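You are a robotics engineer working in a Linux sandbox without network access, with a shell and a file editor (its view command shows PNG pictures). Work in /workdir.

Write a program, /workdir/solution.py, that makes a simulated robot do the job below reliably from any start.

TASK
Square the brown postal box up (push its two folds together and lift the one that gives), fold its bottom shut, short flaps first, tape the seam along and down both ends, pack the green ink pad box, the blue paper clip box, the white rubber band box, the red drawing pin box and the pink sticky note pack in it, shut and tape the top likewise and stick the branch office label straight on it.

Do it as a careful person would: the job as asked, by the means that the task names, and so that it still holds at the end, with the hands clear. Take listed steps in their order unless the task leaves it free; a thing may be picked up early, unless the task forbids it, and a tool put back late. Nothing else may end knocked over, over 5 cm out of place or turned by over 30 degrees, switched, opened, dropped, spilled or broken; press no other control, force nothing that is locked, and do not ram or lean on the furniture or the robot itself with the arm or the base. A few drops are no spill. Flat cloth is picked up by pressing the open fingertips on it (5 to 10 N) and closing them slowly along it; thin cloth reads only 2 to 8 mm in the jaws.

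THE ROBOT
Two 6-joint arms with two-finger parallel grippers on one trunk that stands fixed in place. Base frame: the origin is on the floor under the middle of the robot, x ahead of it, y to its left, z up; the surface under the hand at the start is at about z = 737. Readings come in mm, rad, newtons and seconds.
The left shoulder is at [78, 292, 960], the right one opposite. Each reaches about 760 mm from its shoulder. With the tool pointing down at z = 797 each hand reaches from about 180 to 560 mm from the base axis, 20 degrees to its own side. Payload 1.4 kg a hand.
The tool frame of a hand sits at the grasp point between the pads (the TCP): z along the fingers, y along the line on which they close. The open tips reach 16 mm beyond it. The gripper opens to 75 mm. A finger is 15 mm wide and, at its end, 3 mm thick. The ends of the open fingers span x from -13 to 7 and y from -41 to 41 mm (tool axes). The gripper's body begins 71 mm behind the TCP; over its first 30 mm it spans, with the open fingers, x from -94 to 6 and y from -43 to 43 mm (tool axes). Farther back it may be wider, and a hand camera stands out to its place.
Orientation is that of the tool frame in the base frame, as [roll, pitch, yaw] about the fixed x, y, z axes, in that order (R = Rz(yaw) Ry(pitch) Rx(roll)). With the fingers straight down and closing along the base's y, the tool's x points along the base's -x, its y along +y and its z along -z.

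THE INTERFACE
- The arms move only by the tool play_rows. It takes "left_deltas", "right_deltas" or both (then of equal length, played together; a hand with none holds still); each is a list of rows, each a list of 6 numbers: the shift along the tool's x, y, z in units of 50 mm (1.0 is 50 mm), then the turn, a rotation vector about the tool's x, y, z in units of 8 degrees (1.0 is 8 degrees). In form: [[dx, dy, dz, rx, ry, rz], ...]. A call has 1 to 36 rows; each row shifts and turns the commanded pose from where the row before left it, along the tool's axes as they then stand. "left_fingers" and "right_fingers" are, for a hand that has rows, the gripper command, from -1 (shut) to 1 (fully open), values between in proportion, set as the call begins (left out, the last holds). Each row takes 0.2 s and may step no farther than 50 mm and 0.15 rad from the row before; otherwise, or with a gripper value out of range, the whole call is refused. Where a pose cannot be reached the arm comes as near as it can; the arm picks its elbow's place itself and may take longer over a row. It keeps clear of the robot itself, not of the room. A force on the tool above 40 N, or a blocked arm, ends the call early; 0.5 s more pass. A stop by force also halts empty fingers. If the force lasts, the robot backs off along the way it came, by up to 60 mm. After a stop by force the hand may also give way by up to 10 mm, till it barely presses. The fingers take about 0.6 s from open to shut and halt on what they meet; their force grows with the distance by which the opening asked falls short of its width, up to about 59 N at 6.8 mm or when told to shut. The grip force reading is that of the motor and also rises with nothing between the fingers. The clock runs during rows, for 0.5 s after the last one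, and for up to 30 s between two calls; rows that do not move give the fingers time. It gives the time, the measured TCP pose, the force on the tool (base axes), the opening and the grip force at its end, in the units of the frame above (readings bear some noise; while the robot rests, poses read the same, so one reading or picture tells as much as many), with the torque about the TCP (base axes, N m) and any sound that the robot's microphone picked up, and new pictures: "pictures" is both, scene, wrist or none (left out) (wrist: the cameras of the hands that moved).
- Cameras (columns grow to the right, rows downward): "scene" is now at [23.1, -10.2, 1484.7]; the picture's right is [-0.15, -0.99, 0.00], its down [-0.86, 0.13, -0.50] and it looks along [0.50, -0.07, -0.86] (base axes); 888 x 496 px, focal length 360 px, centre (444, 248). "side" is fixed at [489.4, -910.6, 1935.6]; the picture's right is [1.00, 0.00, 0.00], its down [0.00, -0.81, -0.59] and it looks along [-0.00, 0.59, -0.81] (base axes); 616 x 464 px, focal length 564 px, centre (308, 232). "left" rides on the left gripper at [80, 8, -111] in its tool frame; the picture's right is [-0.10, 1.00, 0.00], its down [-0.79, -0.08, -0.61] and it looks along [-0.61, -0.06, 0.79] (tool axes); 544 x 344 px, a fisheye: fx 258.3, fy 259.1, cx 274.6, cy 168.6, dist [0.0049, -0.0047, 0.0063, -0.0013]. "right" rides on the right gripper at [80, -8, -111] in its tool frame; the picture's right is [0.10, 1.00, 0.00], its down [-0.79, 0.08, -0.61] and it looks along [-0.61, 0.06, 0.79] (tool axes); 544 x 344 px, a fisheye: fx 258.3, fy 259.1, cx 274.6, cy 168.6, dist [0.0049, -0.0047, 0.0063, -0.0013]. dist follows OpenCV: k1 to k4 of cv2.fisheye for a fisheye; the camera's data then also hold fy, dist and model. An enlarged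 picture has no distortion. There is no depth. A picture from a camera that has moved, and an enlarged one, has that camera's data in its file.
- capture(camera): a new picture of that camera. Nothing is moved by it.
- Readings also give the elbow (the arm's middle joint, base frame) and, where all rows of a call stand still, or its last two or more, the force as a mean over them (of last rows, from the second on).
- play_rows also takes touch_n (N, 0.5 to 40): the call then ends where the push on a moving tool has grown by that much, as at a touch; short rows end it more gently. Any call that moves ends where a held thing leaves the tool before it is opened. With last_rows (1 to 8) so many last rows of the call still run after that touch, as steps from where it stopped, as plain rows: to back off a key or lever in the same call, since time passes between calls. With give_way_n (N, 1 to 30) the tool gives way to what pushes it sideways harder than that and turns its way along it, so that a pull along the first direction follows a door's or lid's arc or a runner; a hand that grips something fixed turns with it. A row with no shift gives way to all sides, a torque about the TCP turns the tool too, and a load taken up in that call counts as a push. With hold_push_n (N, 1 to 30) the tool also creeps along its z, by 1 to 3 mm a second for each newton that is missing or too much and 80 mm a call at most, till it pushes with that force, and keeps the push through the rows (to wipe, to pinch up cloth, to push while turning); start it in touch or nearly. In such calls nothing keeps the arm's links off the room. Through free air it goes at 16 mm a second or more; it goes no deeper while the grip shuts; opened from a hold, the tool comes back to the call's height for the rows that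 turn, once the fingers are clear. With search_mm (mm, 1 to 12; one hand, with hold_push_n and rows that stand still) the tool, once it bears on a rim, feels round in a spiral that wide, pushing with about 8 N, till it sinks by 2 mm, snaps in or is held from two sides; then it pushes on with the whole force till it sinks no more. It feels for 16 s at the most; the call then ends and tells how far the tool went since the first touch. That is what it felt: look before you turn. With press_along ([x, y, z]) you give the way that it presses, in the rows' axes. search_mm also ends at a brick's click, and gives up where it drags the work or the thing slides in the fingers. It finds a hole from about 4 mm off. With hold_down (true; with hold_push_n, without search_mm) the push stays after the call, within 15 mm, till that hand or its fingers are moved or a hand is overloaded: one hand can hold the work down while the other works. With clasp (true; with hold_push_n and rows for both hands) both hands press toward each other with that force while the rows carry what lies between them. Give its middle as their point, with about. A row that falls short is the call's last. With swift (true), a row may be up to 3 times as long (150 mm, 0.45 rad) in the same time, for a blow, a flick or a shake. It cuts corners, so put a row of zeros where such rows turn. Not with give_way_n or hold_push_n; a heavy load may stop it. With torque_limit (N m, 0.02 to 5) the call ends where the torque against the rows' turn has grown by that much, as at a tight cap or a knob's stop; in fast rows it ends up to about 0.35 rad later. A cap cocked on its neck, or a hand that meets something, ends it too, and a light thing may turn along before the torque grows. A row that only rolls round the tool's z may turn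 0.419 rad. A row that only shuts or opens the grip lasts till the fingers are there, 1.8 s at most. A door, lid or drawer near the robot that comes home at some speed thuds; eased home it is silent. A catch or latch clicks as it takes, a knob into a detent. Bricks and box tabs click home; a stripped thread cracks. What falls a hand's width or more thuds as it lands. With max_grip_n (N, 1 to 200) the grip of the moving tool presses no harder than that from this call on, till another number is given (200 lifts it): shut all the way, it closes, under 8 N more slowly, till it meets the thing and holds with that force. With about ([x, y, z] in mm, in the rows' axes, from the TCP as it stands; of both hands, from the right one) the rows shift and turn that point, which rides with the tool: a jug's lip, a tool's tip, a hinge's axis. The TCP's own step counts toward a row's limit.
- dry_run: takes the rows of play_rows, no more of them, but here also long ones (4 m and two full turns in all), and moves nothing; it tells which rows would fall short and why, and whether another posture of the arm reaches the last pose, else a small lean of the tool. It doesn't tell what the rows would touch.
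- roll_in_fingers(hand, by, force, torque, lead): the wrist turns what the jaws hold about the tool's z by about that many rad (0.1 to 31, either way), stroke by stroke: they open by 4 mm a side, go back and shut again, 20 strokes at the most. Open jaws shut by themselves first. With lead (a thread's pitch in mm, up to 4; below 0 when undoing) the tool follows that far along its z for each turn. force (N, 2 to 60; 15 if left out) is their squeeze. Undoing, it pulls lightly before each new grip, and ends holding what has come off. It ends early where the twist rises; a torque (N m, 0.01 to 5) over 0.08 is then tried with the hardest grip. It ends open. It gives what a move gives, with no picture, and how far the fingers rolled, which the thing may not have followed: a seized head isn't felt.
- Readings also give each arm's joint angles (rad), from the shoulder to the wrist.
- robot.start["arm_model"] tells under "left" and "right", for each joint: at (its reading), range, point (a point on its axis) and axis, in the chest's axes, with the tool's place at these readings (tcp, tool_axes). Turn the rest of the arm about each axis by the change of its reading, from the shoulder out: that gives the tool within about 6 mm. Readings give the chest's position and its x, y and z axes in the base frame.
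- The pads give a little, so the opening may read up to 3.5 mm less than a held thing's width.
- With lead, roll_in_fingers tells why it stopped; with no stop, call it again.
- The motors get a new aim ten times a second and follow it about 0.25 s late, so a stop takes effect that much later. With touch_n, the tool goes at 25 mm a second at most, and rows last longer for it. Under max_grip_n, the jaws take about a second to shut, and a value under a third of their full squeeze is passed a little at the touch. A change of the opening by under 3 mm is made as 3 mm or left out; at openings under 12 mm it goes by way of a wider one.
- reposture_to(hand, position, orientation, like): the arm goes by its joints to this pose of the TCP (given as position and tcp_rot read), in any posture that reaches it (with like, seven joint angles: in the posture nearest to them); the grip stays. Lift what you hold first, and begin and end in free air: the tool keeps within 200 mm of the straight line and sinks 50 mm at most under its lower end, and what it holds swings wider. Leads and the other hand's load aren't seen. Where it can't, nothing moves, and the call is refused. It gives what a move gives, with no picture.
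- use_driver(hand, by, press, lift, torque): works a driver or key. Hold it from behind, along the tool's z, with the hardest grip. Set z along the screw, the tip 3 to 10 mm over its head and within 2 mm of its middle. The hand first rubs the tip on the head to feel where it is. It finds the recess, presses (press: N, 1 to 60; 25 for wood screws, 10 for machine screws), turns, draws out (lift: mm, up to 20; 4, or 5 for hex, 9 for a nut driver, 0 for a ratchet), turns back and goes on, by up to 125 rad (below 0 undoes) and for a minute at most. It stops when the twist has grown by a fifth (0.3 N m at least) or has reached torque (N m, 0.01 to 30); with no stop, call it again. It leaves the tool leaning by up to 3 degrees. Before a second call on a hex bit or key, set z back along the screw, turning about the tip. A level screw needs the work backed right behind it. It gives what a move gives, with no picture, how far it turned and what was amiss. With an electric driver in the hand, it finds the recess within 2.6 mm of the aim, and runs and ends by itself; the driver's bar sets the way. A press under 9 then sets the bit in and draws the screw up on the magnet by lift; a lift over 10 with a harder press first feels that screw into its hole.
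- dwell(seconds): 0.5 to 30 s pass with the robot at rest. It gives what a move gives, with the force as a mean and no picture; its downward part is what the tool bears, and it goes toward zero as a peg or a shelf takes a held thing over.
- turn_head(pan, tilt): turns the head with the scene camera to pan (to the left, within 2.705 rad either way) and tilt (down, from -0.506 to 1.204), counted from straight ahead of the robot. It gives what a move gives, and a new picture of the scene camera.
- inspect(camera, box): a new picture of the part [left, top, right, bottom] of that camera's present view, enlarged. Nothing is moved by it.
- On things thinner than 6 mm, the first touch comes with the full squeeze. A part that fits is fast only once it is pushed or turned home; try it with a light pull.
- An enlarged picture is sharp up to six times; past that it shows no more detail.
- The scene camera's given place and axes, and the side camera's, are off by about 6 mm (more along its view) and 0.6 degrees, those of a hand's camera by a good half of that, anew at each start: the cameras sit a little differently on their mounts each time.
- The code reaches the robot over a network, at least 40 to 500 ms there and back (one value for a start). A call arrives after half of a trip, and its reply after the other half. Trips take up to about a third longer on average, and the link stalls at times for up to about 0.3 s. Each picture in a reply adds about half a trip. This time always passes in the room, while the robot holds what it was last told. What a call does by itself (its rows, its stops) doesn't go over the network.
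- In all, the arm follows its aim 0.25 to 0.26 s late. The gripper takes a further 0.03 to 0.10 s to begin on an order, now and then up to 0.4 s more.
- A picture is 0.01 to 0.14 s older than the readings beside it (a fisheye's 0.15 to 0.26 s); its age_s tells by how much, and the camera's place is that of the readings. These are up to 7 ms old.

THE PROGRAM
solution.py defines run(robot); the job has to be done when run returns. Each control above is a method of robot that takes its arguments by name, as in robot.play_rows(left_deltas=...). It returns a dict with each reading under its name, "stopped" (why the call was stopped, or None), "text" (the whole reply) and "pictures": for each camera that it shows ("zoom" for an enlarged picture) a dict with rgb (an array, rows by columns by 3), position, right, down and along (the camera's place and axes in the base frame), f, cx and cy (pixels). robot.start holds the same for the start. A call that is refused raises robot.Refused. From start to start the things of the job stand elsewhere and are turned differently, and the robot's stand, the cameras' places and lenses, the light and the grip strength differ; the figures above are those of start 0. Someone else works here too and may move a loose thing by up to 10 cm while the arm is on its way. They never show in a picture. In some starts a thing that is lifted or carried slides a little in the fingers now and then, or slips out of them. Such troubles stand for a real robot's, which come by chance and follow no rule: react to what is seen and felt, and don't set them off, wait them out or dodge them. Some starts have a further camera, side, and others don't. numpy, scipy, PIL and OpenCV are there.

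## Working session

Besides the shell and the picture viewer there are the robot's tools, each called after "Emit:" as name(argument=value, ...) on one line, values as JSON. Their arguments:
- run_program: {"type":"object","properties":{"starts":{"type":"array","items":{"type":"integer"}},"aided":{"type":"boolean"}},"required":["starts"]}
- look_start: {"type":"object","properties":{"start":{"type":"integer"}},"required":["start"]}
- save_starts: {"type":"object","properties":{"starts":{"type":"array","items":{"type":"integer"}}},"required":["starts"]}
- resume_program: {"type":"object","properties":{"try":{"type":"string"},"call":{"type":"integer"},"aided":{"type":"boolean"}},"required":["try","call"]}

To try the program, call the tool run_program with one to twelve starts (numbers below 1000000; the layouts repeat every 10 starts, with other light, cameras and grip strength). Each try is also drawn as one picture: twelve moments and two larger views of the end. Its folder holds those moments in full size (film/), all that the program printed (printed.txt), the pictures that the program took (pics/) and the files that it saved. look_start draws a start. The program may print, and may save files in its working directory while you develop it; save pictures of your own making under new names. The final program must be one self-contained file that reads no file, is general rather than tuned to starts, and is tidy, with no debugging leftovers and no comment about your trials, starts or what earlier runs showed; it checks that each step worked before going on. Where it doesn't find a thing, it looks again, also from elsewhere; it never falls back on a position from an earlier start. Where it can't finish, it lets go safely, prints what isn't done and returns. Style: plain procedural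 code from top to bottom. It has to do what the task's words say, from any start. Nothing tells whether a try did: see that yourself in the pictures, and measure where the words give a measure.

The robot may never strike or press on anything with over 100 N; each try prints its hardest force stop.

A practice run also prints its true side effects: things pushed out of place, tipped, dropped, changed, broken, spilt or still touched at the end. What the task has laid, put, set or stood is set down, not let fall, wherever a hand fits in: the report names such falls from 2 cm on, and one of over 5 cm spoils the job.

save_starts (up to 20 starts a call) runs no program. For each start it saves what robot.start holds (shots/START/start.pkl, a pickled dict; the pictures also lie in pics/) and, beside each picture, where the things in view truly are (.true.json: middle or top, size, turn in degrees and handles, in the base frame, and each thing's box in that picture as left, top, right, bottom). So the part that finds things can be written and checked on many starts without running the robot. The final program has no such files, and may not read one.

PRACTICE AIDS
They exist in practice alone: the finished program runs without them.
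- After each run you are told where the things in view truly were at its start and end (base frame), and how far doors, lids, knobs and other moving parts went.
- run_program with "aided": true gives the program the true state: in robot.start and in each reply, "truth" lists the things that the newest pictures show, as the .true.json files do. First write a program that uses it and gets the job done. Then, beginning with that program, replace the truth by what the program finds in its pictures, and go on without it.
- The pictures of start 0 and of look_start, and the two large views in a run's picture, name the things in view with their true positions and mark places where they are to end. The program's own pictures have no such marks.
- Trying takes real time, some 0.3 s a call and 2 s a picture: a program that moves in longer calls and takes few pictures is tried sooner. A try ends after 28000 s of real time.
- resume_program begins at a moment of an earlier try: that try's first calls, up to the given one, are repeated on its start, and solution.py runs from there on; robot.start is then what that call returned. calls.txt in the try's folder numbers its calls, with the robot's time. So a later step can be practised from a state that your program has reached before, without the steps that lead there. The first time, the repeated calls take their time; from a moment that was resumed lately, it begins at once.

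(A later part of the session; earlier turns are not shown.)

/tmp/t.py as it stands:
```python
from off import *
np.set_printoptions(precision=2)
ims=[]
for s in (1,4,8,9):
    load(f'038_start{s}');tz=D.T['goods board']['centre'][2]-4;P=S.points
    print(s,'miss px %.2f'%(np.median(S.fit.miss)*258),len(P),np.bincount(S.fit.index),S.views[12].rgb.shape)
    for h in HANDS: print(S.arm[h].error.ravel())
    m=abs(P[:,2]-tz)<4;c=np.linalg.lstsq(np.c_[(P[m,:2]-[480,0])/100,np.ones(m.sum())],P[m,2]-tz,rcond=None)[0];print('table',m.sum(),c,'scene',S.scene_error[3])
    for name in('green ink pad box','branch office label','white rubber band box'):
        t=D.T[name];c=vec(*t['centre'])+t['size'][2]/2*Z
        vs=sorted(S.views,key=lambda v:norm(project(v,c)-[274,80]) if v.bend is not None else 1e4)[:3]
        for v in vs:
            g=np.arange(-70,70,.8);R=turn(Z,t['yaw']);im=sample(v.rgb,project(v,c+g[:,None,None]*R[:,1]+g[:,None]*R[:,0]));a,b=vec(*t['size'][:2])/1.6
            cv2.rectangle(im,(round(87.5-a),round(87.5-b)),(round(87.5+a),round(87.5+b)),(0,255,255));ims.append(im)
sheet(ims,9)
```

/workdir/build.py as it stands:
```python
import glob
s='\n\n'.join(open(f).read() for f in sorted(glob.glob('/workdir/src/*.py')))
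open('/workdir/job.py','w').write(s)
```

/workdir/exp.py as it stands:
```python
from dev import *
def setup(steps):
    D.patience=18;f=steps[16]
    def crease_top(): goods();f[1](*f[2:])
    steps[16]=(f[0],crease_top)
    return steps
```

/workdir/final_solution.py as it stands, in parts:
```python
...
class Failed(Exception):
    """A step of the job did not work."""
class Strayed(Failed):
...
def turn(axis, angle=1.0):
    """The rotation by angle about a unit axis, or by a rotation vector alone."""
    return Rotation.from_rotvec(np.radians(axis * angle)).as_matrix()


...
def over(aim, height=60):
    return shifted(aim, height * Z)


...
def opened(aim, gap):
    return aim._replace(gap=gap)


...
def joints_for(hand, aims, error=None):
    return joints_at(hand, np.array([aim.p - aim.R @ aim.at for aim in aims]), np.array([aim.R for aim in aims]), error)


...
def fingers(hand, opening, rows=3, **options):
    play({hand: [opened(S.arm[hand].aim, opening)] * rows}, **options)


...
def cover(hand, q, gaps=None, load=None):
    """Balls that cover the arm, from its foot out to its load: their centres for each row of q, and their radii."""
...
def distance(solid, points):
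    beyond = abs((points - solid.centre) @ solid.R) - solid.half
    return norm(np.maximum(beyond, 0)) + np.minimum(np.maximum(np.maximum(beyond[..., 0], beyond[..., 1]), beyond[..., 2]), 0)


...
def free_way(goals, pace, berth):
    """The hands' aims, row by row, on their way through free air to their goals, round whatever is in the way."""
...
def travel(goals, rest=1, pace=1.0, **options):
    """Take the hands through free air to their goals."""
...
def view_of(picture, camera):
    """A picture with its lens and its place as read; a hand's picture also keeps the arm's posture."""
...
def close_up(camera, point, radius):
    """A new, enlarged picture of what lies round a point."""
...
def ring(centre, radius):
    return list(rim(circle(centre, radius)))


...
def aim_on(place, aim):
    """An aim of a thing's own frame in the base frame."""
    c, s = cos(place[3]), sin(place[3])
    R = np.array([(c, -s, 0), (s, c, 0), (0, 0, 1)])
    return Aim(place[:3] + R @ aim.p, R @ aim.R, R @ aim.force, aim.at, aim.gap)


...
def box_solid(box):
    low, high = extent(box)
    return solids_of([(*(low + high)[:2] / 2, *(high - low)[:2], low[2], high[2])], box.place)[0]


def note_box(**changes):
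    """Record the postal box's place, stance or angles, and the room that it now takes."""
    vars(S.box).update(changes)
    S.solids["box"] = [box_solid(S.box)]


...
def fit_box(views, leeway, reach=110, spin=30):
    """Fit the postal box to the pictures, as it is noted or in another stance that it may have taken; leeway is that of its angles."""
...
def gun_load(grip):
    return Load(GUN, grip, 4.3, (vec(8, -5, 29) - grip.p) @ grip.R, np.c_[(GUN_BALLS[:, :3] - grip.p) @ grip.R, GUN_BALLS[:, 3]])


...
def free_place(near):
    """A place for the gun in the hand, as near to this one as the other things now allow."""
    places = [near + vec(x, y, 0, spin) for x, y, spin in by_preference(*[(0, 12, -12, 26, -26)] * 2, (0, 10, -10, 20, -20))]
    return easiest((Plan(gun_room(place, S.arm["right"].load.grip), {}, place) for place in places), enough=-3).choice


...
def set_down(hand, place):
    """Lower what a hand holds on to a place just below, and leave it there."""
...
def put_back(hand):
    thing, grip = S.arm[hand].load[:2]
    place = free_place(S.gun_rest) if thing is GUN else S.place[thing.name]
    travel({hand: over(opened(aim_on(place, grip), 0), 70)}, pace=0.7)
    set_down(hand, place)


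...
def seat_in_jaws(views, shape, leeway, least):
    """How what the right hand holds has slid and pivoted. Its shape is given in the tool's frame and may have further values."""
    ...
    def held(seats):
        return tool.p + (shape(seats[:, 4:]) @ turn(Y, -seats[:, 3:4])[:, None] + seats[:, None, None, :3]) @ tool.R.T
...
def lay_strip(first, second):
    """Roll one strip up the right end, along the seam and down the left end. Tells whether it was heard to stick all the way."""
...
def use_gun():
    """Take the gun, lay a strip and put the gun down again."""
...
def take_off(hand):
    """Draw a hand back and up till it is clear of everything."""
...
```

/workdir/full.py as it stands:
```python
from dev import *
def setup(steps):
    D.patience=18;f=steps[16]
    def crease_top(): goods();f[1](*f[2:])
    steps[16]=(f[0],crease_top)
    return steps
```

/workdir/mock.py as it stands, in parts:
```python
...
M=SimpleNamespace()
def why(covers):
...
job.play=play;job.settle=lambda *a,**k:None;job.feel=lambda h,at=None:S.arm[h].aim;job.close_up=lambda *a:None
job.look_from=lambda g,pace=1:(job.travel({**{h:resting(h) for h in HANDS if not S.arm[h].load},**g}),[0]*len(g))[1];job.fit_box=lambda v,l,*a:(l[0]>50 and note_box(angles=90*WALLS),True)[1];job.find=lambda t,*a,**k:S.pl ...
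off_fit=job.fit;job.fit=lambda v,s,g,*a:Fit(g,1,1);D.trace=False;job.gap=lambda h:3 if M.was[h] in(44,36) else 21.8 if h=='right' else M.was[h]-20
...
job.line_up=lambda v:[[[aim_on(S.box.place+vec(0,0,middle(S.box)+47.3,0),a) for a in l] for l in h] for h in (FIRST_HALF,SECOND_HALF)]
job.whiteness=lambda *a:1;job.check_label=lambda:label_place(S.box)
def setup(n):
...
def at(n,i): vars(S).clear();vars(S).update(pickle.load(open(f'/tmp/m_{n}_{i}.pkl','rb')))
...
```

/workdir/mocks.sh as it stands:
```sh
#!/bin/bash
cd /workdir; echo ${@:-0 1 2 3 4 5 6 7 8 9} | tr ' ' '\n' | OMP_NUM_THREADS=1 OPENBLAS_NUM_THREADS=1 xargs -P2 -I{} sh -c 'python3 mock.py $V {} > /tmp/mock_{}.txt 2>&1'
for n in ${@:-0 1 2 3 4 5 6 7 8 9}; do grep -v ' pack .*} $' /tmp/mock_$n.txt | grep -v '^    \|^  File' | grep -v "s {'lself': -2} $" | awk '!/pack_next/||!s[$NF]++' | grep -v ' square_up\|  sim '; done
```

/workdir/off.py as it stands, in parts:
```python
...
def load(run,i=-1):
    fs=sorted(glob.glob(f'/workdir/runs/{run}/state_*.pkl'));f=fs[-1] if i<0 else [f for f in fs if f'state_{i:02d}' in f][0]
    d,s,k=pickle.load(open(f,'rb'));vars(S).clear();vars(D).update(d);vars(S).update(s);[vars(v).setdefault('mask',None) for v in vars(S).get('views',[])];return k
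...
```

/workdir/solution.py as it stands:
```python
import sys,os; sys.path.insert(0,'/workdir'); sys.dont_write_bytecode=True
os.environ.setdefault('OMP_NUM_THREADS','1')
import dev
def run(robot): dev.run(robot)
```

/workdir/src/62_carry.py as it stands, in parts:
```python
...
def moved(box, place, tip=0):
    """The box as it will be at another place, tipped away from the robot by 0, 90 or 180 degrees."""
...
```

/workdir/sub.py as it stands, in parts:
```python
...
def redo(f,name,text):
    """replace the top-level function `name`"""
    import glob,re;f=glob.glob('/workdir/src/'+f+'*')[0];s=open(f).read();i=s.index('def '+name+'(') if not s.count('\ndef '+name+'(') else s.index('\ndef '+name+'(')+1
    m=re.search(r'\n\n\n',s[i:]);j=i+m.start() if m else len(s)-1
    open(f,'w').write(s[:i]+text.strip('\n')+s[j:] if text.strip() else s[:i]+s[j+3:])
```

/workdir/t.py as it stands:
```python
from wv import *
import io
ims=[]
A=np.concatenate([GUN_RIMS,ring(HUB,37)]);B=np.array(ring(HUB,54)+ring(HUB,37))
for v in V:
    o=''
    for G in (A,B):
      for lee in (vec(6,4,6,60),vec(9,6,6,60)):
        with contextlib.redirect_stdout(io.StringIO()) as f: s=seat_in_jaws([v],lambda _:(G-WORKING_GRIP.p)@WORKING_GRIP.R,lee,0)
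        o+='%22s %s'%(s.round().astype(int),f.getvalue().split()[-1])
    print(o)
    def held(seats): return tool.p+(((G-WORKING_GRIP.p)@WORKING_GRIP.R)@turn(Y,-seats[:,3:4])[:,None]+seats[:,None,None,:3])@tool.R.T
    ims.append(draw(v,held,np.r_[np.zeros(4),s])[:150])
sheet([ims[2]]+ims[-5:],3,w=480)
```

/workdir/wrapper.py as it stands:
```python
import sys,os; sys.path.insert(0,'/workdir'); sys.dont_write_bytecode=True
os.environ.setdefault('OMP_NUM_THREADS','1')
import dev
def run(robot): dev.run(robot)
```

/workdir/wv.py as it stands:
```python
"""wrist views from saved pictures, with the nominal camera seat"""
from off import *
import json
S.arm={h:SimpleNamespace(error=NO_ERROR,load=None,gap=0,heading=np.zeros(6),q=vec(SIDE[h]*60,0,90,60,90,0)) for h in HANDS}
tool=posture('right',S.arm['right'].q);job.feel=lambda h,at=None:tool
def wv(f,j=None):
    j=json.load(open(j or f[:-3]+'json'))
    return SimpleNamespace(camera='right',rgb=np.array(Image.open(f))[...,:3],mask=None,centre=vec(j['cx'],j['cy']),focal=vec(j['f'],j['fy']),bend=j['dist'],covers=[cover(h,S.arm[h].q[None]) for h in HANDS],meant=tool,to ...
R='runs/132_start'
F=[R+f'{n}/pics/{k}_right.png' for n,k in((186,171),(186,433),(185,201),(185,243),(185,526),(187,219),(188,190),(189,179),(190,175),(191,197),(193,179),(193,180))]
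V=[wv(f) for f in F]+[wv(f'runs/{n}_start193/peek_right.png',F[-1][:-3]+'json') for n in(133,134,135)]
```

View /workdir/v/a.png

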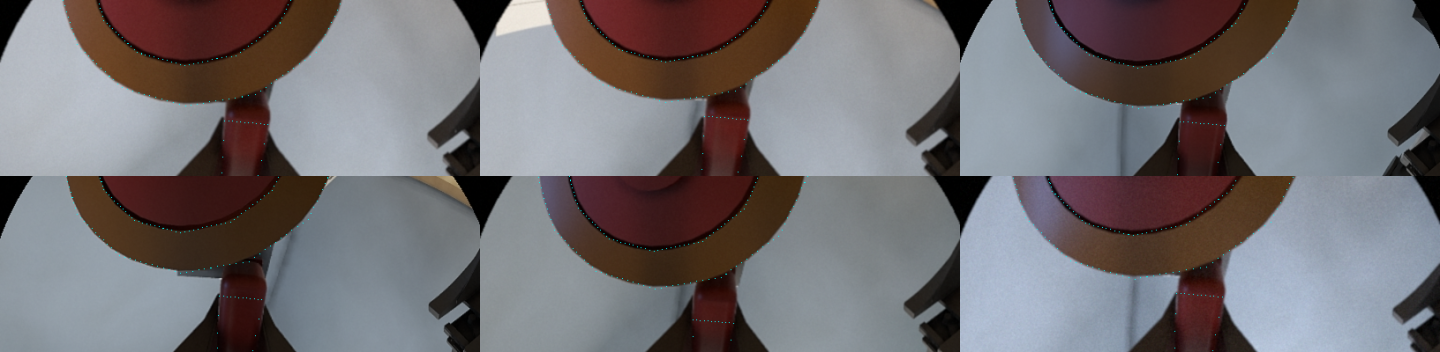

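```bash
cd /workdir && sed -i '/S.seats = /d' src/70_tape.py && python3 build.py && time python3 t.py
```

```text
         [ 3 -1 -3  1] 0.23         [ 3 -1 -4  1] 0.23         [ 3 -1 -1  2] 0.39         [ 3 -1 -2  2] 0.39
         [ 4 -1 -2  1] 0.23         [ 4 -1 -2  1] 0.24         [ 4 -1  1  3] 0.39         [ 4 -1  3  4] 0.38
         [ 6 -4 -6 -8] 0.05         [ 9 -4 -6 -3] 0.12         [ 6 -4 -6 -8] 0.17         [ 9 -4 -5 -3] 0.27
         [ 3 -3 -5  2] 0.22         [ 3 -3 -5  2] 0.22         [ 3 -3 -3  3] 0.36         [ 3 -3 -4  2] 0.36
         [ 6 -4  2  2] 0.20         [ 6 -4  2  2] 0.20         [ 5 -4  1  0] 0.35         [ 4 -4  0  0] 0.35
         [-1 -4 -5  0] 0.11         [-3 -6 -2 -1] 0.22         [-1 -4 -4  0] 0.21         [-3 -6  1  1] 0.36
         [ 6 -4 -6  2] 0.18         [ 7 -4 -4  4] 0.19         [ 6 -4 -6  1] 0.34         [ 6 -4 -5  2] 0.36
         [-3  3  2  0] 0.24         [-3  3  2  0] 0.24         [-3  3  6  2] 0.41         [-3  3  4  1] 0.41
         [-6 -3  4  2] 0.21         [-7 -3  4  1] 0.22         [-6 -3  6  3] 0.34         [-7 -3  6  1] 0.39
         [ 3 -2 -1  2] 0.22         [ 3 -2 -1  2] 0.22         [ 3 -2  1  3] 0.37         [ 3 -2  4  4] 0.37
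     [  5   0   6 -20] 0.23     [  5   0   6 -20] 0.23     [  4   0   3 -24] 0.34     [  4   0   3 -24] 0.34
     [  5   0   6 -20] 0.22     [  5   0   6 -20] 0.22     [  4   0   1 -26] 0.34     [  4   0   4 -24] 0.34
     [  5   0  -6 -16] 0.14         [ 9  1  6 -3] 0.16         [ 6  0  3 -9] 0.28         [ 7  0  5 -5] 0.30
     [  6   0   6 -18] 0.13     [  7   1   5 -17] 0.15     [  6   1  -3 -25] 0.27     [  6   1  -3 -24] 0.27
     [  5   0   6 -19] 0.22     [  5   0   6 -19] 0.22     [  4   0   4 -23] 0.31     [  4   0   4 -23] 0.31
real	1m26.344s
user	1m25.874s
sys	0m1.664s
```

```bash
cd /workdir && cat > t.py <<'EOF'
import glob,re,numpy as np
np.set_printoptions(precision=2,suppress=True)
R=[]
for f in glob.glob('runs/1[1-4]*/out.txt'):
    for m in re.finditer(r'line up \[(.*?)\]\s+(?:seat )?\[(.*?)\] q (\S+)\n\d+ held.*?roller (\S+) (\S+) (\S+)',open(f).read()):
        R.append([*map(float,m[1].split()),*map(float,m[2].split()),*map(float,m.groups()[2:])])
R=np.array(R);R=R[R[:,8]>.08];print(len(R),R.mean(0),R.std(0))
for name,y,X in (('z',R[:,11],R[:,[4,5]]),('along',R[:,10],R[:,[4,5]])):
    A=np.c_[X,np.ones(len(X))];c=np.linalg.lstsq(A,y,rcond=None)[0];print(name,c,y.std(),(y-A@c).std())
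EOF
python3 t.py
```

```text
82 [  -0.44   -1.96    0.75    0.03    0.78    1.46    0.93    0.5     0.16
    2.02 -141.6    14.44] [1.77 2.13 0.4  0.51 4.14 2.   2.87 2.6  0.04 5.91 4.09 4.52]
z [-0.35  0.4  14.13] 4.518518970009083 4.317306141586993
along [  -0.02    0.41 -142.18] 4.087040064665921 4.008677593065004
```

```bash
cd /workdir && grep -n -A3 "^def moved" src/62_carry.py && grep -n "stances" src/*.py | cut -c1-170 && grep -n "Load(" src/75_pack.py && ./ed <<'EOF'
sub('70','''GUN_RIMS = np.array([face for centre, radius in ((HUB, 54), (ROLLER, 12)) for z in (5, 53) for face in ring(vec(*centre[:2], z), radius)]
                    + [np.array([(20, -43, 5), (141, -62, 5), (141, -62, 53), (20, -43, 53)])])
''','''ROLL_TOP = ring(HUB, 54) + ring(HUB, 37)
GUN_RIMS = (ROLL_TOP + ring(HUB - 49 * Z, 54) + ring(ROLLER - 24 * Z, 12) + ring(ROLLER + 24 * Z, 12)
            + [np.array([(20, -43, 5), (141, -62, 5), (141, -62, 53), (20, -43, 53)])])
''')
redo('70','gun_load','''def gun_load(grip, seat=np.zeros(4)):
    centre, *balls = (np.vstack([vec(8, -5, 29), GUN_BALLS[:, :3]]) - grip.p) @ grip.R @ turn(Y, -seat[3]) + seat[:3]
    return Load(GUN, grip, 4.3, centre, np.c_[balls, GUN_BALLS[:, 3]])
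''')
redo('70','put_back','''def put_back(hand):
    thing, grip = S.arm[hand].load[:2]
    if grip is WORKING_GRIP:
        look_at_gun()
    place = free_place(S.gun_rest) if thing is GUN else S.place[thing.name]
    droop = max(0, -(S.arm[hand].load.balls[:, :3] @ grip.R[2]).min())
    travel({hand: over(opened(aim_on(place, grip), 0), 70 + droop)}, pace=0.7)
    set_down(hand, place)
''')
sub('70','''def line_up(along_seam):
''','''def gun_seat(views, rims):
    """Note how the gun sits in the working grip, from pictures of these rims."""
    seat = seat_in_jaws(views, lambda _: (np.array(rims) - WORKING_GRIP.p) @ WORKING_GRIP.R, vec(15, 6, 6, 35), 0.08)
    S.arm["right"].load = gun_load(WORKING_GRIP, seat)
    return seat


def look_at_gun():
    fingers("right", 0, pictures="wrist")
    return gun_seat([view_of(S.reply["pictures"]["right"], "right")], ROLL_TOP)


def check_seat(seat):
    if abs(seat[3]) > 15:
        raise Failed("the tape gun has turned in the jaws")


def line_up(along_seam):
''')
sub('70','''    seat = seat_in_jaws([along_seam, scene], lambda _: (GUN_RIMS - WORKING_GRIP.p) @ WORKING_GRIP.R, vec(6, 4, 6, 15), 0.08)
    top, seat = place + vec(0, 0, 2 * 47.3, 0), seat * (0, 0, 1, 1)
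''','''    seat = gun_seat([along_seam, scene], GUN_RIMS)
    check_seat(seat)
    seat[:2] -= np.clip(seat[:2], -5, 5)  # this much may be the camera's own error
    top = place + vec(0, 0, 2 * 47.3, 0)
''')
sub('70','''    S.strip_laid, S.stances = lay_strip(*halves), [moved(S.box, S.box.place)]
    note_box(angles=90 * (WALLS + FLAPS))
''','''    check_seat(look_at_gun())
    S.strip_laid, S.stances = lay_strip(*halves), [SimpleNamespace(**{**vars(S.box), "angles": 90 * (WALLS + FLAPS)})]
''')
sub('55','''        if fit_box(views + [close_up("scene", middle, 240)], leeway, 110 + 30 * attempt, 30 + 20 * attempt):
''','''        reach = 110 + (30 + 15 * S.setbacks) * attempt
        if fit_box(views + [close_up("scene", middle, 130 + reach)], leeway, reach, 30 + 20 * attempt):
''')
EOF
sed -i "s/^job.whiteness=lambda/job.look_at_gun=lambda:np.zeros(4);job.whiteness=lambda/" mock.py; cat > t.py <<'EOF'
from wv import *
for v in V: gun_seat([v],ROLL_TOP)
print(S.arm['right'].load.balls[4],gun_load(WORKING_GRIP).balls[4],S.arm['right'].load.centre)
EOF
python3 t.py | sed 's/ \+/ /g' | tr '\n' '|'
```

```text
18:def moved(box, place, tip=0):
19-    """The box as it will be at another place, tipped away from the robot by 0, 90 or 180 degrees."""
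20-    box = SimpleNamespace(**{**vars(box), "place": place})
21-    if tip and not box.lying:
src/55_things.py:224:                 np.r_[reach, reach, 3, spin, leeway], int(reach * spin * 2), SPRUNG_BACK), box) for box in (S.box, *S.stances)]
src/55_things.py:229:        S.stances = []
src/62_carry.py:258:    start, S.stances = S.box.place, [moved(S.box, place, angle) for angle in range(0, tip + 1, 90)]
src/62_carry.py:259:    S.solids["box"] += map(box_solid, S.stances)
src/62_carry.py:266:    note_box(**vars(S.stances.pop()))
src/70_tape.py:292:    S.strip_laid, S.stances = lay_strip(*halves), [moved(S.box, S.box.place)]
src/90_main.py:16:    S.place, S.stances, S.box_seen, S.heard, S.strip_laid = {}, [], None, "", False
59:    S.arm["left"].load = Load(good, grip, 0.6, -grip.p @ grip.R, np.array([np.r_[(15 * Z - grip.p) @ grip.R, 30]]))
 seat [ 3.2 -1.1 0. 3. ] q 0.39| seat [ 4.1 -1.1 1. 2.7] q 0.39| seat [11.6 -3.5 -1.1 2.1] q 0.31| seat [ 3.4 -3.2 -1.6 3.8] q 0.36| seat [ 4.3 -3.6 -0.8 -0.8] q 0.35| seat [-2.5 -5.9 0.4 0.9] q 0.36| seat [ 6.4 -4.3 -4. 2.8] q 0.36| seat [-2.3 2.9 5.5 1.9] q 0.41| seat [-7.6 -3.1 5. 0.7] q 0.39| seat [ 2.9 -1.8 1.4 2.6] q 0.37| seat [ 3.7 0.2 5.3 -22.4] q 0.34| seat [ 3.7 0.2 4.8 -22.6] q 0.34| seat [ 7.1 0.2 5.1 -5.9] q 0.30| seat [ 6.3 0.8 -2.1 -23.7] q 0.27| seat [ 3.7 0.2 5.7 -21.5] q 0.31|[164.6 20.5 72.2 28. ] [174. 20.3 3.1 28. ] [ 60. -12.5 26.8]|
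```

```bash
cd /workdir && cat src/62_carry.py
```

```text
# ---------------------------------------------------------------- turning and tipping the box between both hands

def middle(box):
    """The height of the walls' middle over the table."""
    return 78.5 if box.lying else 47.3 if box.lower_flaps else 121.5


def limp(box):
    """Whether the box is still a mere tube, which shears."""
    return not box.lower_flaps and box.angles[2] < 20


def slack(box):
    """The leeway that the box's angles have after it has been handled."""
    return 12 * WALLS * limp(box)


def moved(box, place, tip=0):
    """The box as it will be at another place, tipped away from the robot by 0, 90 or 180 degrees."""
    box = SimpleNamespace(**{**vars(box), "place": place})
    if tip and not box.lying:
        box.lower_flaps, box.angles = 90, 90 * WALLS
    box.lying ^= tip == 90
    return box


def within_table(points):
    """How far points lie within what is known of the table."""
    return min(cv2.pointPolygonTest(S.table_top, (float(x), float(y)), True) for x, y, _ in points)


LATTICE = np.mgrid[-1:1:5j, -1:1:7j, -1:1:5j].reshape(3, -1).T


def box_room(box, poses):
    """The room that the box has at these poses of its middle, the last of them on the table."""
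    low, high = extent(box)
    body = (low + high) / 2 + LATTICE * (high - low) / 2 - middle(box) * Z
    swept = np.array([centre + body @ R.T for centre, R in poses])
    return min(room_round(swept, ("box",), 5).min(), within_table(swept[-1, [0, 4, 30, 34, -35, -31, -5, -1]]) + 45)


def sweep(box, place, tip):
    """The box's poses on its way to a place, and the room that it has on this way."""
    end, poses = moved(box, place, tip), []
    for share in np.linspace(0, 1, 7):
        x, y, _, yaw = box.place + (place - box.place) * share
        height = middle(box) * cos(tip * share) + middle(end) * sin(tip * share)
        poses.append((vec(x, y, S.table + height), turn(Z, yaw) @ turn(Y, tip * share)))
    return poses, box_room(box, poses[1:]) + max(5, 8 - box_room(box, poses[:1]))


def plan_pinch(poses, point, side, heading, dip, hand):
    """A hand pinches a flap that points along -x in the first of these poses, and takes it through the others."""
    tool = pointing(side * heading, 0, -90 * side)
    held = [Aim(centre + R @ point, R @ turn(Y, max(dip - 15 * i, 0)) @ tool, gap=0) for i, (centre, R) in enumerate(poses)]
    free = [[opened(shifted(held[end], -back * poses[end][1][:, 0]), 44) for back in (62, 0)] for end in (0, -1)]
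    lifted = [shifted(aim, 8 * Z) for aim in held[1:]]
    return rate({hand: free[0] + held[:1] + lifted + [pushing(held[-1], -1.5 * Z)] + free[1][::-1]}, ("box",), hand)


def plan_raising(box, place):
    """One hand pinches the upper flap of the lying box and stands it on its far end."""
    poses, room = sweep(box, place, 90)
    flap = vec(-88, -150 * cos(box.angles[0]), 150 * sin(box.angles[0]) - 73)
    styles = by_preference((25, 40, 10, 52), (0, 10, 20), (0, 40), HANDS[::-1]) if room > -4 else []
    plan = easiest(plan_pinch(poses, flap - SIDE[hand] * along * Y, SIDE[hand], heading, dip, hand) for heading, dip, along, hand in styles)
    return plan._replace(ease=min(plan.ease, room))


def plan_leading(box, place):
    """One hand leads the standing box by one of its upright flaps."""
    poses, room = sweep(box, place, 0)

    def plans(angle, outward, hinge, along):
        turned = [(centre, R @ turn(Z, outward) @ turn(Y, 90)) for centre, R in poses]
        for heading, side, hand in itertools.product((35, 55, 15), (1, -1), HANDS):
            yield plan_pinch(turned, vec(-88, -side * along, hinge - 42 * sin(angle)), side, heading, 0, hand)
    flaps = zip(box.angles[1:], (180, 0, -90, 90), (77, 77, 112, 112), (25, 25, 0, 0))
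    plan = easiest((plan for flap in flaps if flap[0] < 19 and room > -4 for plan in plans(*flap)), enough=5)
    return plan._replace(ease=min(plan.ease, room))


def wall_tools(hand, grips, swinging):
    """The ways in which a hand can set its shut fingertips on a wall.

    They grip the card only if they stand nearly square to it, and let it swing only if they touch it with a corner.
    """
    inward, rolls = SIDE[hand] * Y, range(-30, 151, 15)
    slants = range(25, 76, 10) if not grips else (17,) if swinging else (8, 17)
    spins = vec(-35, -15, 15, 35, 145, 165, 195, 215) if grips and swinging else np.arange(0, 360, 30)
    tools = np.array([axes(cos(slant) * inward + sin(slant) * (cos(roll) * X - sin(roll) * Z), inward) for slant in slants for roll in rolls])
    tools = (tools[:, None] @ turn(Z, spins[:, None])).reshape(-1, 3, 3)
    balls, radii = (HAND_BALLS[:, :3] - TIP) @ tools.transpose(0, 2, 1), HAND_BALLS[:, 3]
    return tools[((balls @ inward + radii < 0) | (balls @ Z - radii > 85) & (not swinging)).all(1)]


def corner_tools(hand, spin):
    """The ways in which a hand can set its open fingers astride the corner of the upright box that lies spin off its y axis."""
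    inward, leans = SIDE[hand] * Y, (-0.05, 0.15, 0.35, 0.6, 0.9, 1.3, 1.8)
    pointings = [unit(a * (inward + X) + b * (inward - X) - Z) for a in leans for b in leans]
    tools = np.array([axes(z, np.cross(across, z)) for z in pointings for across in (X, -X)])
    balls = np.vstack([HAND_BALLS] + [(FINGER_BALLS[3:] + vec(0, 22, 0, 0)) * vec(1, side, 1, 1) for side in (1, -1)])
    centres = ((balls[:, :3] - TIP) @ tools.transpose(0, 2, 1) - 118 * inward + 75 * Z) @ turn(Z, spin).T
    return tools[(distance(Solid(NIL, np.eye(3), vec(78.5, 113.5, 160)), centres) - balls[:, 3]).min(1) > -6]


# Of two hands on opposite walls, one has to grip; the other merely pushes.
SLIDING_TOOLS, SWINGING_TOOLS = [[{hand: wall_tools(hand, hand == gripping, swinging) for hand in HANDS} for gripping in HANDS]
                                 for swinging in (False, True)]
CORNER_TOOLS = {spin: {hand: corner_tools(hand, spin) for hand in HANDS} for spin in (-33, 33)}


def plan_clasp(stations, room, tools, spin, width, force=7, opening=0):
    """Both hands squeeze the box between them, along its y axis turned by spin, and take the point midway through the stations."""
    stations = np.array(stations[:1] * 2 + stations + stations[-1:] * 2)
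    turns, free = turn(Z, stations[:, 3:] + spin), np.pad(np.zeros(len(stations) - 4), 2, "linear_ramp", end_values=2)[:, None]
    plan = Plan(min(room, 12), {})
    for hand in sorted(HANDS, key=lambda hand: len(tools[hand])):
        inwards, R, best = turns @ (SIDE[hand] * Y), turns @ tools[hand][:, None], Plan(-np.inf, {})
        points = stations[:, :3] - inwards * (width / 2 + 1.5) - (free > 1) * (16 * inwards + (14 + opening) * R[..., 2])
        corners = vec(0, 0, 15) + vec(8, 3, 0) * np.tanh(8 * SIDE[hand] * tools[hand][:, 1])
        margins = joints_at(hand, points - dot(R, corners[:, None, None]), R)[1].min(1)
        for i in np.argsort(-margins)[:40]:
            if min(margins[i], plan.ease) <= max(best.ease, -8):
                break
            aims = [Aim(*pose, corners[i], opening) for pose in zip(points[i], R[i], force * inwards * (free == 0))]
            best = easiest((best, rate({hand: aims}, ("box",))), np.inf)
        plan = Plan(min(plan.ease, best.ease), {**plan.paths, **best.paths})
        if plan.ease < -8:
            break
    return plan


def plan_dragging(box, place):
    """Shut fingertips press lightly on the flat or half open box and draw it along."""
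    def plan(heading, dip, hand, near):
        touch = Aim(vec(-near, 85 - 150 * cos(box.angles[0]), 7 + 150 * sin(box.angles[0])), pointing(SIDE[hand] * heading, dip), -4 * Z, TIP, 0)
        here, there = aim_on(box.place, touch), aim_on(place, touch)
        pulling = pushing(there, there.force + 2 * unit(there.p - here.p))
        return rate({hand: [over(here, 40), over(here, 0), here, pulling, over(there, 0), over(there, 40)]}, ("box", "table"))
    plan = easiest(itertools.starmap(plan, by_preference((20, -20, 60), (80, 75), HANDS, (0, 35, 100 * (box.angles[0] < 6)))))
    return plan._replace(ease=min(plan.ease, sweep(box, place, 0)[1]))


def plan_clasping(box, place):
    """The box goes between two walls once its bottom is folded, and better by two corners once that is taped."""
    poses, room = sweep(box, place, 0)
    stations = [np.r_[centre + (28 if box.lower_flaps else 12) * Z, azimuth(R[:, 0])] for centre, R in poses]
    taped = box.lower_flaps or box.angles[1] == 90
    by_corners = easiest(plan_clasp(stations, room, tools, spin, 230, opening=44) for spin, tools in CORNER_TOOLS.items() if taped)
    if by_corners.ease >= min(room, 2):
        return by_corners
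    stations[-1][3] += np.clip(place[3] - box.place[3], -2, 2)  # it lags as it is turned
    ways = ((0, 227, 10 if box.lower_flaps else 8), (-90, 157, 7), (90, 157, 7))
    by_walls = easiest(plan_clasp(stations, room, tools, *way) for way in ways for tools in SLIDING_TOOLS)
    if box.lower_flaps:  # the fingertips may slip on the walls of a heavy box
        by_walls = by_walls._replace(ease=min(by_walls.ease, 0))
    return easiest((by_corners, by_walls))


def plan_sliding(box, place):
    """A limp box can only be led by a flap; one with an open top is best led so, too."""
    if box.lying:
        return plan_dragging(box, place)
    if limp(box):
        return plan_leading(box, place)
    if box.lower_flaps:
        return easiest((way(box, place) for way in (plan_leading, plan_clasping)), enough=2)
    return easiest((way(box, place) for way in (plan_clasping, plan_leading)), enough=-3)


def plan_overturning(box, place):
    """Lifted off its middle by shut fingertips, the box swings past its side. It is then rolled over its bottom edge."""
    arc = [vec(-105, 0, 190)] + [vec(143 * sin(angle) - 78.5, 0, 143 * cos(angle)) for angle in (-8, 8, 22, 36, 50, 63)]
    stations = [np.r_[spot_on(box.place, vec(-50, 0, middle(box) - 22)), box.place[3]]] + [np.r_[spot_on(place, point), place[3]] for point in arc]
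    room = sweep(box, place, 0)[1]
    return easiest(plan_clasp(stations, room, tools, 0, 227, 9) for tools in SWINGING_TOOLS)


MOVES = {0: plan_sliding, 90: plan_raising, 180: plan_overturning}


def best_place(near, sway, *eases, tries=500):
    """A place about as far as sway from near, at which the least of these measures of ease is high enough, or highest."""
    random, leaders, eases = S.random, [Plan(-np.inf, {}, near)] * 4, list(eases)
    for attempt in range(tries):
        refining = attempt > tries / 5 and attempt % 2
        centre = leaders[random.integers(4)].choice if refining else near
        place, least = centre + sway * random.normal(size=4) * random.choice((0.1, 0.3) if refining else (1, 1.8)) * min(1, attempt / 40), np.inf
        rival = next((i for i, leader in enumerate(leaders) if (abs(leader.choice - place) <= sway).all()), -1)
        for ease in eases:
            least = min(least, ease(place))
            if least <= leaders[rival].ease:
                break
        else:
            leaders[rival] = Plan(least, {}, place)
            leaders.sort(key=lambda leader: -leader.ease)
        if leaders[0].ease >= 10 - 5 * attempt / tries:
            break
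    return leaders[0]


def place_for(yaw, uses, tip=0):
    """A place about where the box lay flat, at which the plans in uses are easy; if tip is given, it is tipped there."""
    eases = [lambda place, use=use: use(moved(S.box, place, tip)).ease for use in (plan_standing, *uses)]
    eases += [lambda place: MOVES[tip](S.box, place).ease] * bool(tip)
    if S.box.lying and not tip:  # it can only be drawn along as it lies
        return feasible(best_place(S.box.place, vec(35, 25, 0, 0), *eases, tries=200))
    return feasible(best_place(np.r_[S.home[:3], yaw], vec(45, 55, 0, 15), *eases))


def plan_standing(box):
    return Plan(box_room(box, [(box.place[:3] + middle(box) * Z, turn(Z, box.place[3]))]), {})


def next_stage(goal):
    """The goal, or a place on the way to it, to which the box can be slid in one move."""
    def first_leg(place):
        return plan_sliding(S.box, place).ease

    def second_leg(place):
        return plan_sliding(moved(S.box, place), goal).ease

    def headway(place):
        return (norm((goal - here) * (1, 1, 0, 2)) - norm((goal - place) * (1, 1, 0, 2))) / 4 - 8

    here, sway = S.box.place, vec(30, 30, 0, 10 * (not S.box.lying))
    places = [here + (goal - here) * share for share in (1, 0.55, 0.35)]
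    stage = easiest((Plan(first_leg(place), {}, place) for place in places), enough=4)
    if stage.ease < 2:
        stage = easiest((stage, best_place(places[1], sway, first_leg, second_leg, tries=60)))
    if stage.ease < -2:
        stage = easiest((stage, best_place(places[2], sway, headway, first_leg, tries=120)))
    return feasible(stage).choice


def bring_box(yaw, *uses, enough=5):
    """Slide the box, in stages if need be, to a place where the plans in uses are easy; yaw is about how it has to stand."""
    goal, overshoot, nudges = None, 0, 0
    for _ in range(7):
        ease = min(use(S.box).ease for use in uses)
        if ease < enough:
            goal = goal or place_for(yaw, uses)
        if ease >= enough or ease >= max(min(goal.ease - 3, 3) - 2 * nudges, -3):
            feasible(Plan(ease, {}))  # DEV
            return
        stage = next_stage(goal.choice - overshoot)
        nudge = norm(stage - S.box.place) < 25
        carry(stage)
        overshoot, nudges = np.clip(S.box.place - stage, -8, 8) * nudge, nudges + nudge
    raise Failed("the box did not get to where it can be worked on")


def carry(place, tip=0):
    """Take the box to a place, tipping it on the way, and see how it has come to stand."""
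    paths = approach(lambda: MOVES[tip](S.box, place), slack(S.box))
    start, S.stances = S.box.place, [moved(S.box, place, angle) for angle in range(0, tip + 1, 90)]
    S.solids["box"] += map(box_solid, S.stances)
    if len(paths) == 2:
        carry_clasped(paths)
    elif tip or not S.box.lying:
        carry_pinched(paths)
    else:
        move(part(paths, 1), mm=9)
    note_box(**vars(S.stances.pop()))
    look_at_box(slack(S.box))
    if not tip and norm(S.box.place - place) > max(15, 0.7 * norm(start - place)):
        raise Failed("the box did not come along")


def carry_clasped(paths):
    width = norm(paths["left"][1].p - paths["right"][1].p) - 2
    for first, end, rest in ((1, 3, 1), (3, 4, 4), (4, 7, 0), (7, -2, 2)):
        move(part(paths, first, end), mm=9, deg=4, rest=rest)
        print("   span %.1f" % (span() - width), end="")  # DEV
        if not -16 < span() - width < 16 + paths["left"][0].gap / 3:
            break
    trace("carried")  # DEV
    holds = {hand: S.arm[hand].aim for hand in HANDS}
    move({hand: [shifted(aim, NIL), shifted(aim, -16 * unit(aim.force) - (14 + aim.gap) * aim.R[:, 2])] for hand, aim in holds.items()}, mm=12)


def carry_pinched(paths):
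    hand, = paths
    move(part(paths, 1, 2), mm=15)
    fingers(hand, 0, rows=5, max_grip_n=25)
    gripped = 1 < gap(hand) < 9
    if gripped:
        move(part(paths, 3, -2), mm=14, deg=5)
    trace("raised")  # DEV
    fingers(hand, 44)
    move({hand: [paths[hand][-1 if gripped else 0]]})
```

```bash
cd /workdir && ./ed <<'EOF'
sub('62','''def moved(box, place, tip=0):''','''def moved(box, place, tip=0, **changes):''')
sub('62','''"place": place})''','''"place": place, **changes})''')
sub('70','''    S.strip_laid, S.stances = lay_strip(*halves), [SimpleNamespace(**{**vars(S.box), "angles": 90 * (WALLS + FLAPS)})]
''','''    S.stances = [moved(S.box, S.box.place, angles=90 * (WALLS + FLAPS))]
    S.strip_laid = lay_strip(*halves)
''')
EOF
./mocks.sh | grep "FAILED\|^L\|Error\|tape_seam"; cp wrapper.py solution.py; cp full.py exp.py
```

```text
L 0 [417. -60. 736.  -9.]
  8 tape_seam [  5 -17  58] 6s  FAILED the tape does not ho @ 
L 1 [568. 119. 744.  25.]
  8 tape_seam [-76 -87  44] 5s  FAILED the tape does not ho @ 
L 2 [469. 143. 748.  14.]
  8 tape_seam [-19 -69  56] 4s  FAILED the tape does not ho @ 
L 3 [478.  71. 750. -12.]
  8 tape_seam [-34  -9  82] 5s  FAILED the tape does not ho @ 
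L 4 [556. 168. 730.  10.]
  8 tape_seam [ -44 -120   54] 4s  FAILED the tape does not ho @ 
L 5 [402.  53. 732.   7.]
  8 tape_seam [ 35 -69  50] 6s  FAILED the tape does not ho @ 
L 6 [457. -46. 742.   3.]
  8 tape_seam [ 1 -5 49] 5s  FAILED the tape does not ho @ 
L 7 [441. -59. 730. -15.]
  8 tape_seam [-4 -7 64] 4s  FAILED the tape does not ho @ 
L 8 [458. -89. 734. -21.]
  8 tape_seam [-33 -25  69] 5s  FAILED the tape does not ho @ 
L 9 [ 481. -118.  739.   -4.]
  8 tape_seam [ -1 -14  52] 5s  FAILED the tape does not ho @ 
```

```bash
cd /workdir && sed -i 's/(l\[0\]>50 and note_box(angles=90\*WALLS),True)/(l[0]>50 and note_box(angles=90*WALLS) or l[1]==6 and S.strip_laid and note_box(angles=90*(WALLS+FLAPS)),True)/' mock.py; ./mocks.sh | grep "FAILED\|^L\|Error\|tape_seam" | tr '\n' '|'
```

```text
L 0 [417. -60. 736.  -9.]|  21 tape_seam [  6 -87  45] 3s  2rq4-@6|L 1 [568. 119. 744.  25.]|L 2 [469. 143. 748.  14.]|  21 tape_seam [ -9 -70  55] 3s {'arms': -3} |L 3 [478.  71. 750. -12.]|L 4 [556. 168. 730.  10.]|L 5 [402.  53. 732.   7.]|  21 tape_seam [ 48 -77  41] 2s  2r:rob@6|L 6 [457. -46. 742.   3.]|L 7 [441. -59. 730. -15.]|  21 tape_seam [ -24 -104   49] 3s  FAILED there is no free way @use_gun,put_back,travel 1rq4-@6|L 8 [458. -89. 734. -21.]|  21 tape_seam [-30 -22  60] 2s  3r:car@1|L 9 [ 481. -118.  739.   -4.]|
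```

```bash
cd /workdir && cat > t.py <<'EOF'
from mock import *
for n in (7,0,5):
    at(n,21);M.r={};M.touch=[];M.nobox=True;M.rows=M.calls=0;M.was={h:75 for h in HANDS}
    pb=job.put_back;job.put_back=lambda h:None
    with contextlib.redirect_stdout(io.StringIO()): use_gun()
    job.put_back=pb;place=free_place(S.gun_rest);goal=over(opened(aim_on(place,WORKING_GRIP),0),70)
    print(n,S.arm['right'].q,joints_for('right',[goal])[0],place,S.box.place)
    for q in (S.arm['right'].q[None],joints_for('right',[goal])[0]): print({k:int(v) for k,v in why({'left':cover('left',S.arm['left'].q[None]),'right':cover('right',q)}).items() if v<30},(distance(S.solids['box'][0],cover('right',q)[0])-cover('right',q)[1]).min().round())
    for box in (S.box,S.stances[0]):
        S.solids['box']=[box_solid(box)];o=[]
        for k in range(6):
            try: o.append(len(free_way({'right':goal},.7,22)['right']))
            except Failed: o.append(None)
        print(o)
EOF
time python3 t.py
```

```text
7 [ 72.3   3.1 151.  -60.9 129.1 -22.7] [[-11.6  12.1 130.   39.6  88.6  57.4]] [ 272.1 -265.7  730.   111. ] [ 416.6 -163.   730.    34. ]
{'r:robot': 25} 10.0
{'r:robot': 25} 7.0
[None, None, 51, 41, 51, 39]
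[36, 50, 34, 63, 33, 40]
0 [ 72.2   3.1 148.9 -59.  126.9 -22.9] [[ -4.7  13.5 126.5  41.8  88.6  54.2]] [ 273.6 -245.3  736.   121. ] [ 423.3 -146.9  736.    36. ]
{} 10.0
{'r:robot': 20} 27.0
[52, 50, 40, 50, 46, 57]
[32, 33, 34, 33, 37, 37]
5 [ 73.8  15.8 134.7 -57.8 116.5 -23.4] [[-16.5   9.  133.3  37.8  88.4 106.5]] [ 348.1 -278.7  732.    57. ] [450.  -23.6 732.   48.1]
{} 10.0
{} 26.0
[49, 49, 38, 43, 42, 58]
[36, 36, 32, 35, 35, 36]
real	0m40.478s
user	0m39.161s
sys	0m1.480s
```

```bash
cd /workdir && ./ed <<'EOF'
sub('70','''    S.strip_laid = lay_strip(*halves)
''','''    S.strip_laid = lay_strip(*halves)
    if S.strip_laid:
        S.solids["box"] = [box_solid(S.stances[0])]
''')
redo('90','let_go','''def empty_hands(kept=LABEL):
    """Put back what the hands still hold, unless it is to be kept."""
    for hand in HANDS:
        if S.arm[hand].load and S.arm[hand].load.thing is not kept:
            put_back(hand)


def let_go(kept=LABEL):
    """After a mishap, take the hands off the box and empty them."""
    for hand in HANDS:
        for _ in range(2):
            with contextlib.suppress(Strayed):
                take_off(hand)
                break
    empty_hands(kept)
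''')
sub('90','''        try:
            step(*arguments)
''','''        try:
            empty_hands()
            step(*arguments)
''')
EOF
./mocks.sh 7 0 3 5 | grep "FAILED\|^L\|Error\|tape_seam" | tr '\n' '|'; tail -1 solution.py
```

```text
L 7 [441. -59. 730. -15.]|  21 tape_seam [ -24 -104   49] 3s  1rq4-@6|L 0 [417. -60. 736.  -9.]|  21 tape_seam [  6 -87  45] 3s  2rq4-@6|L 3 [478.  71. 750. -12.]|L 5 [402.  53. 732.   7.]|  21 tape_seam [ 48 -77  41] 2s  2r:rob@6|def run(robot): dev.run(robot)
```

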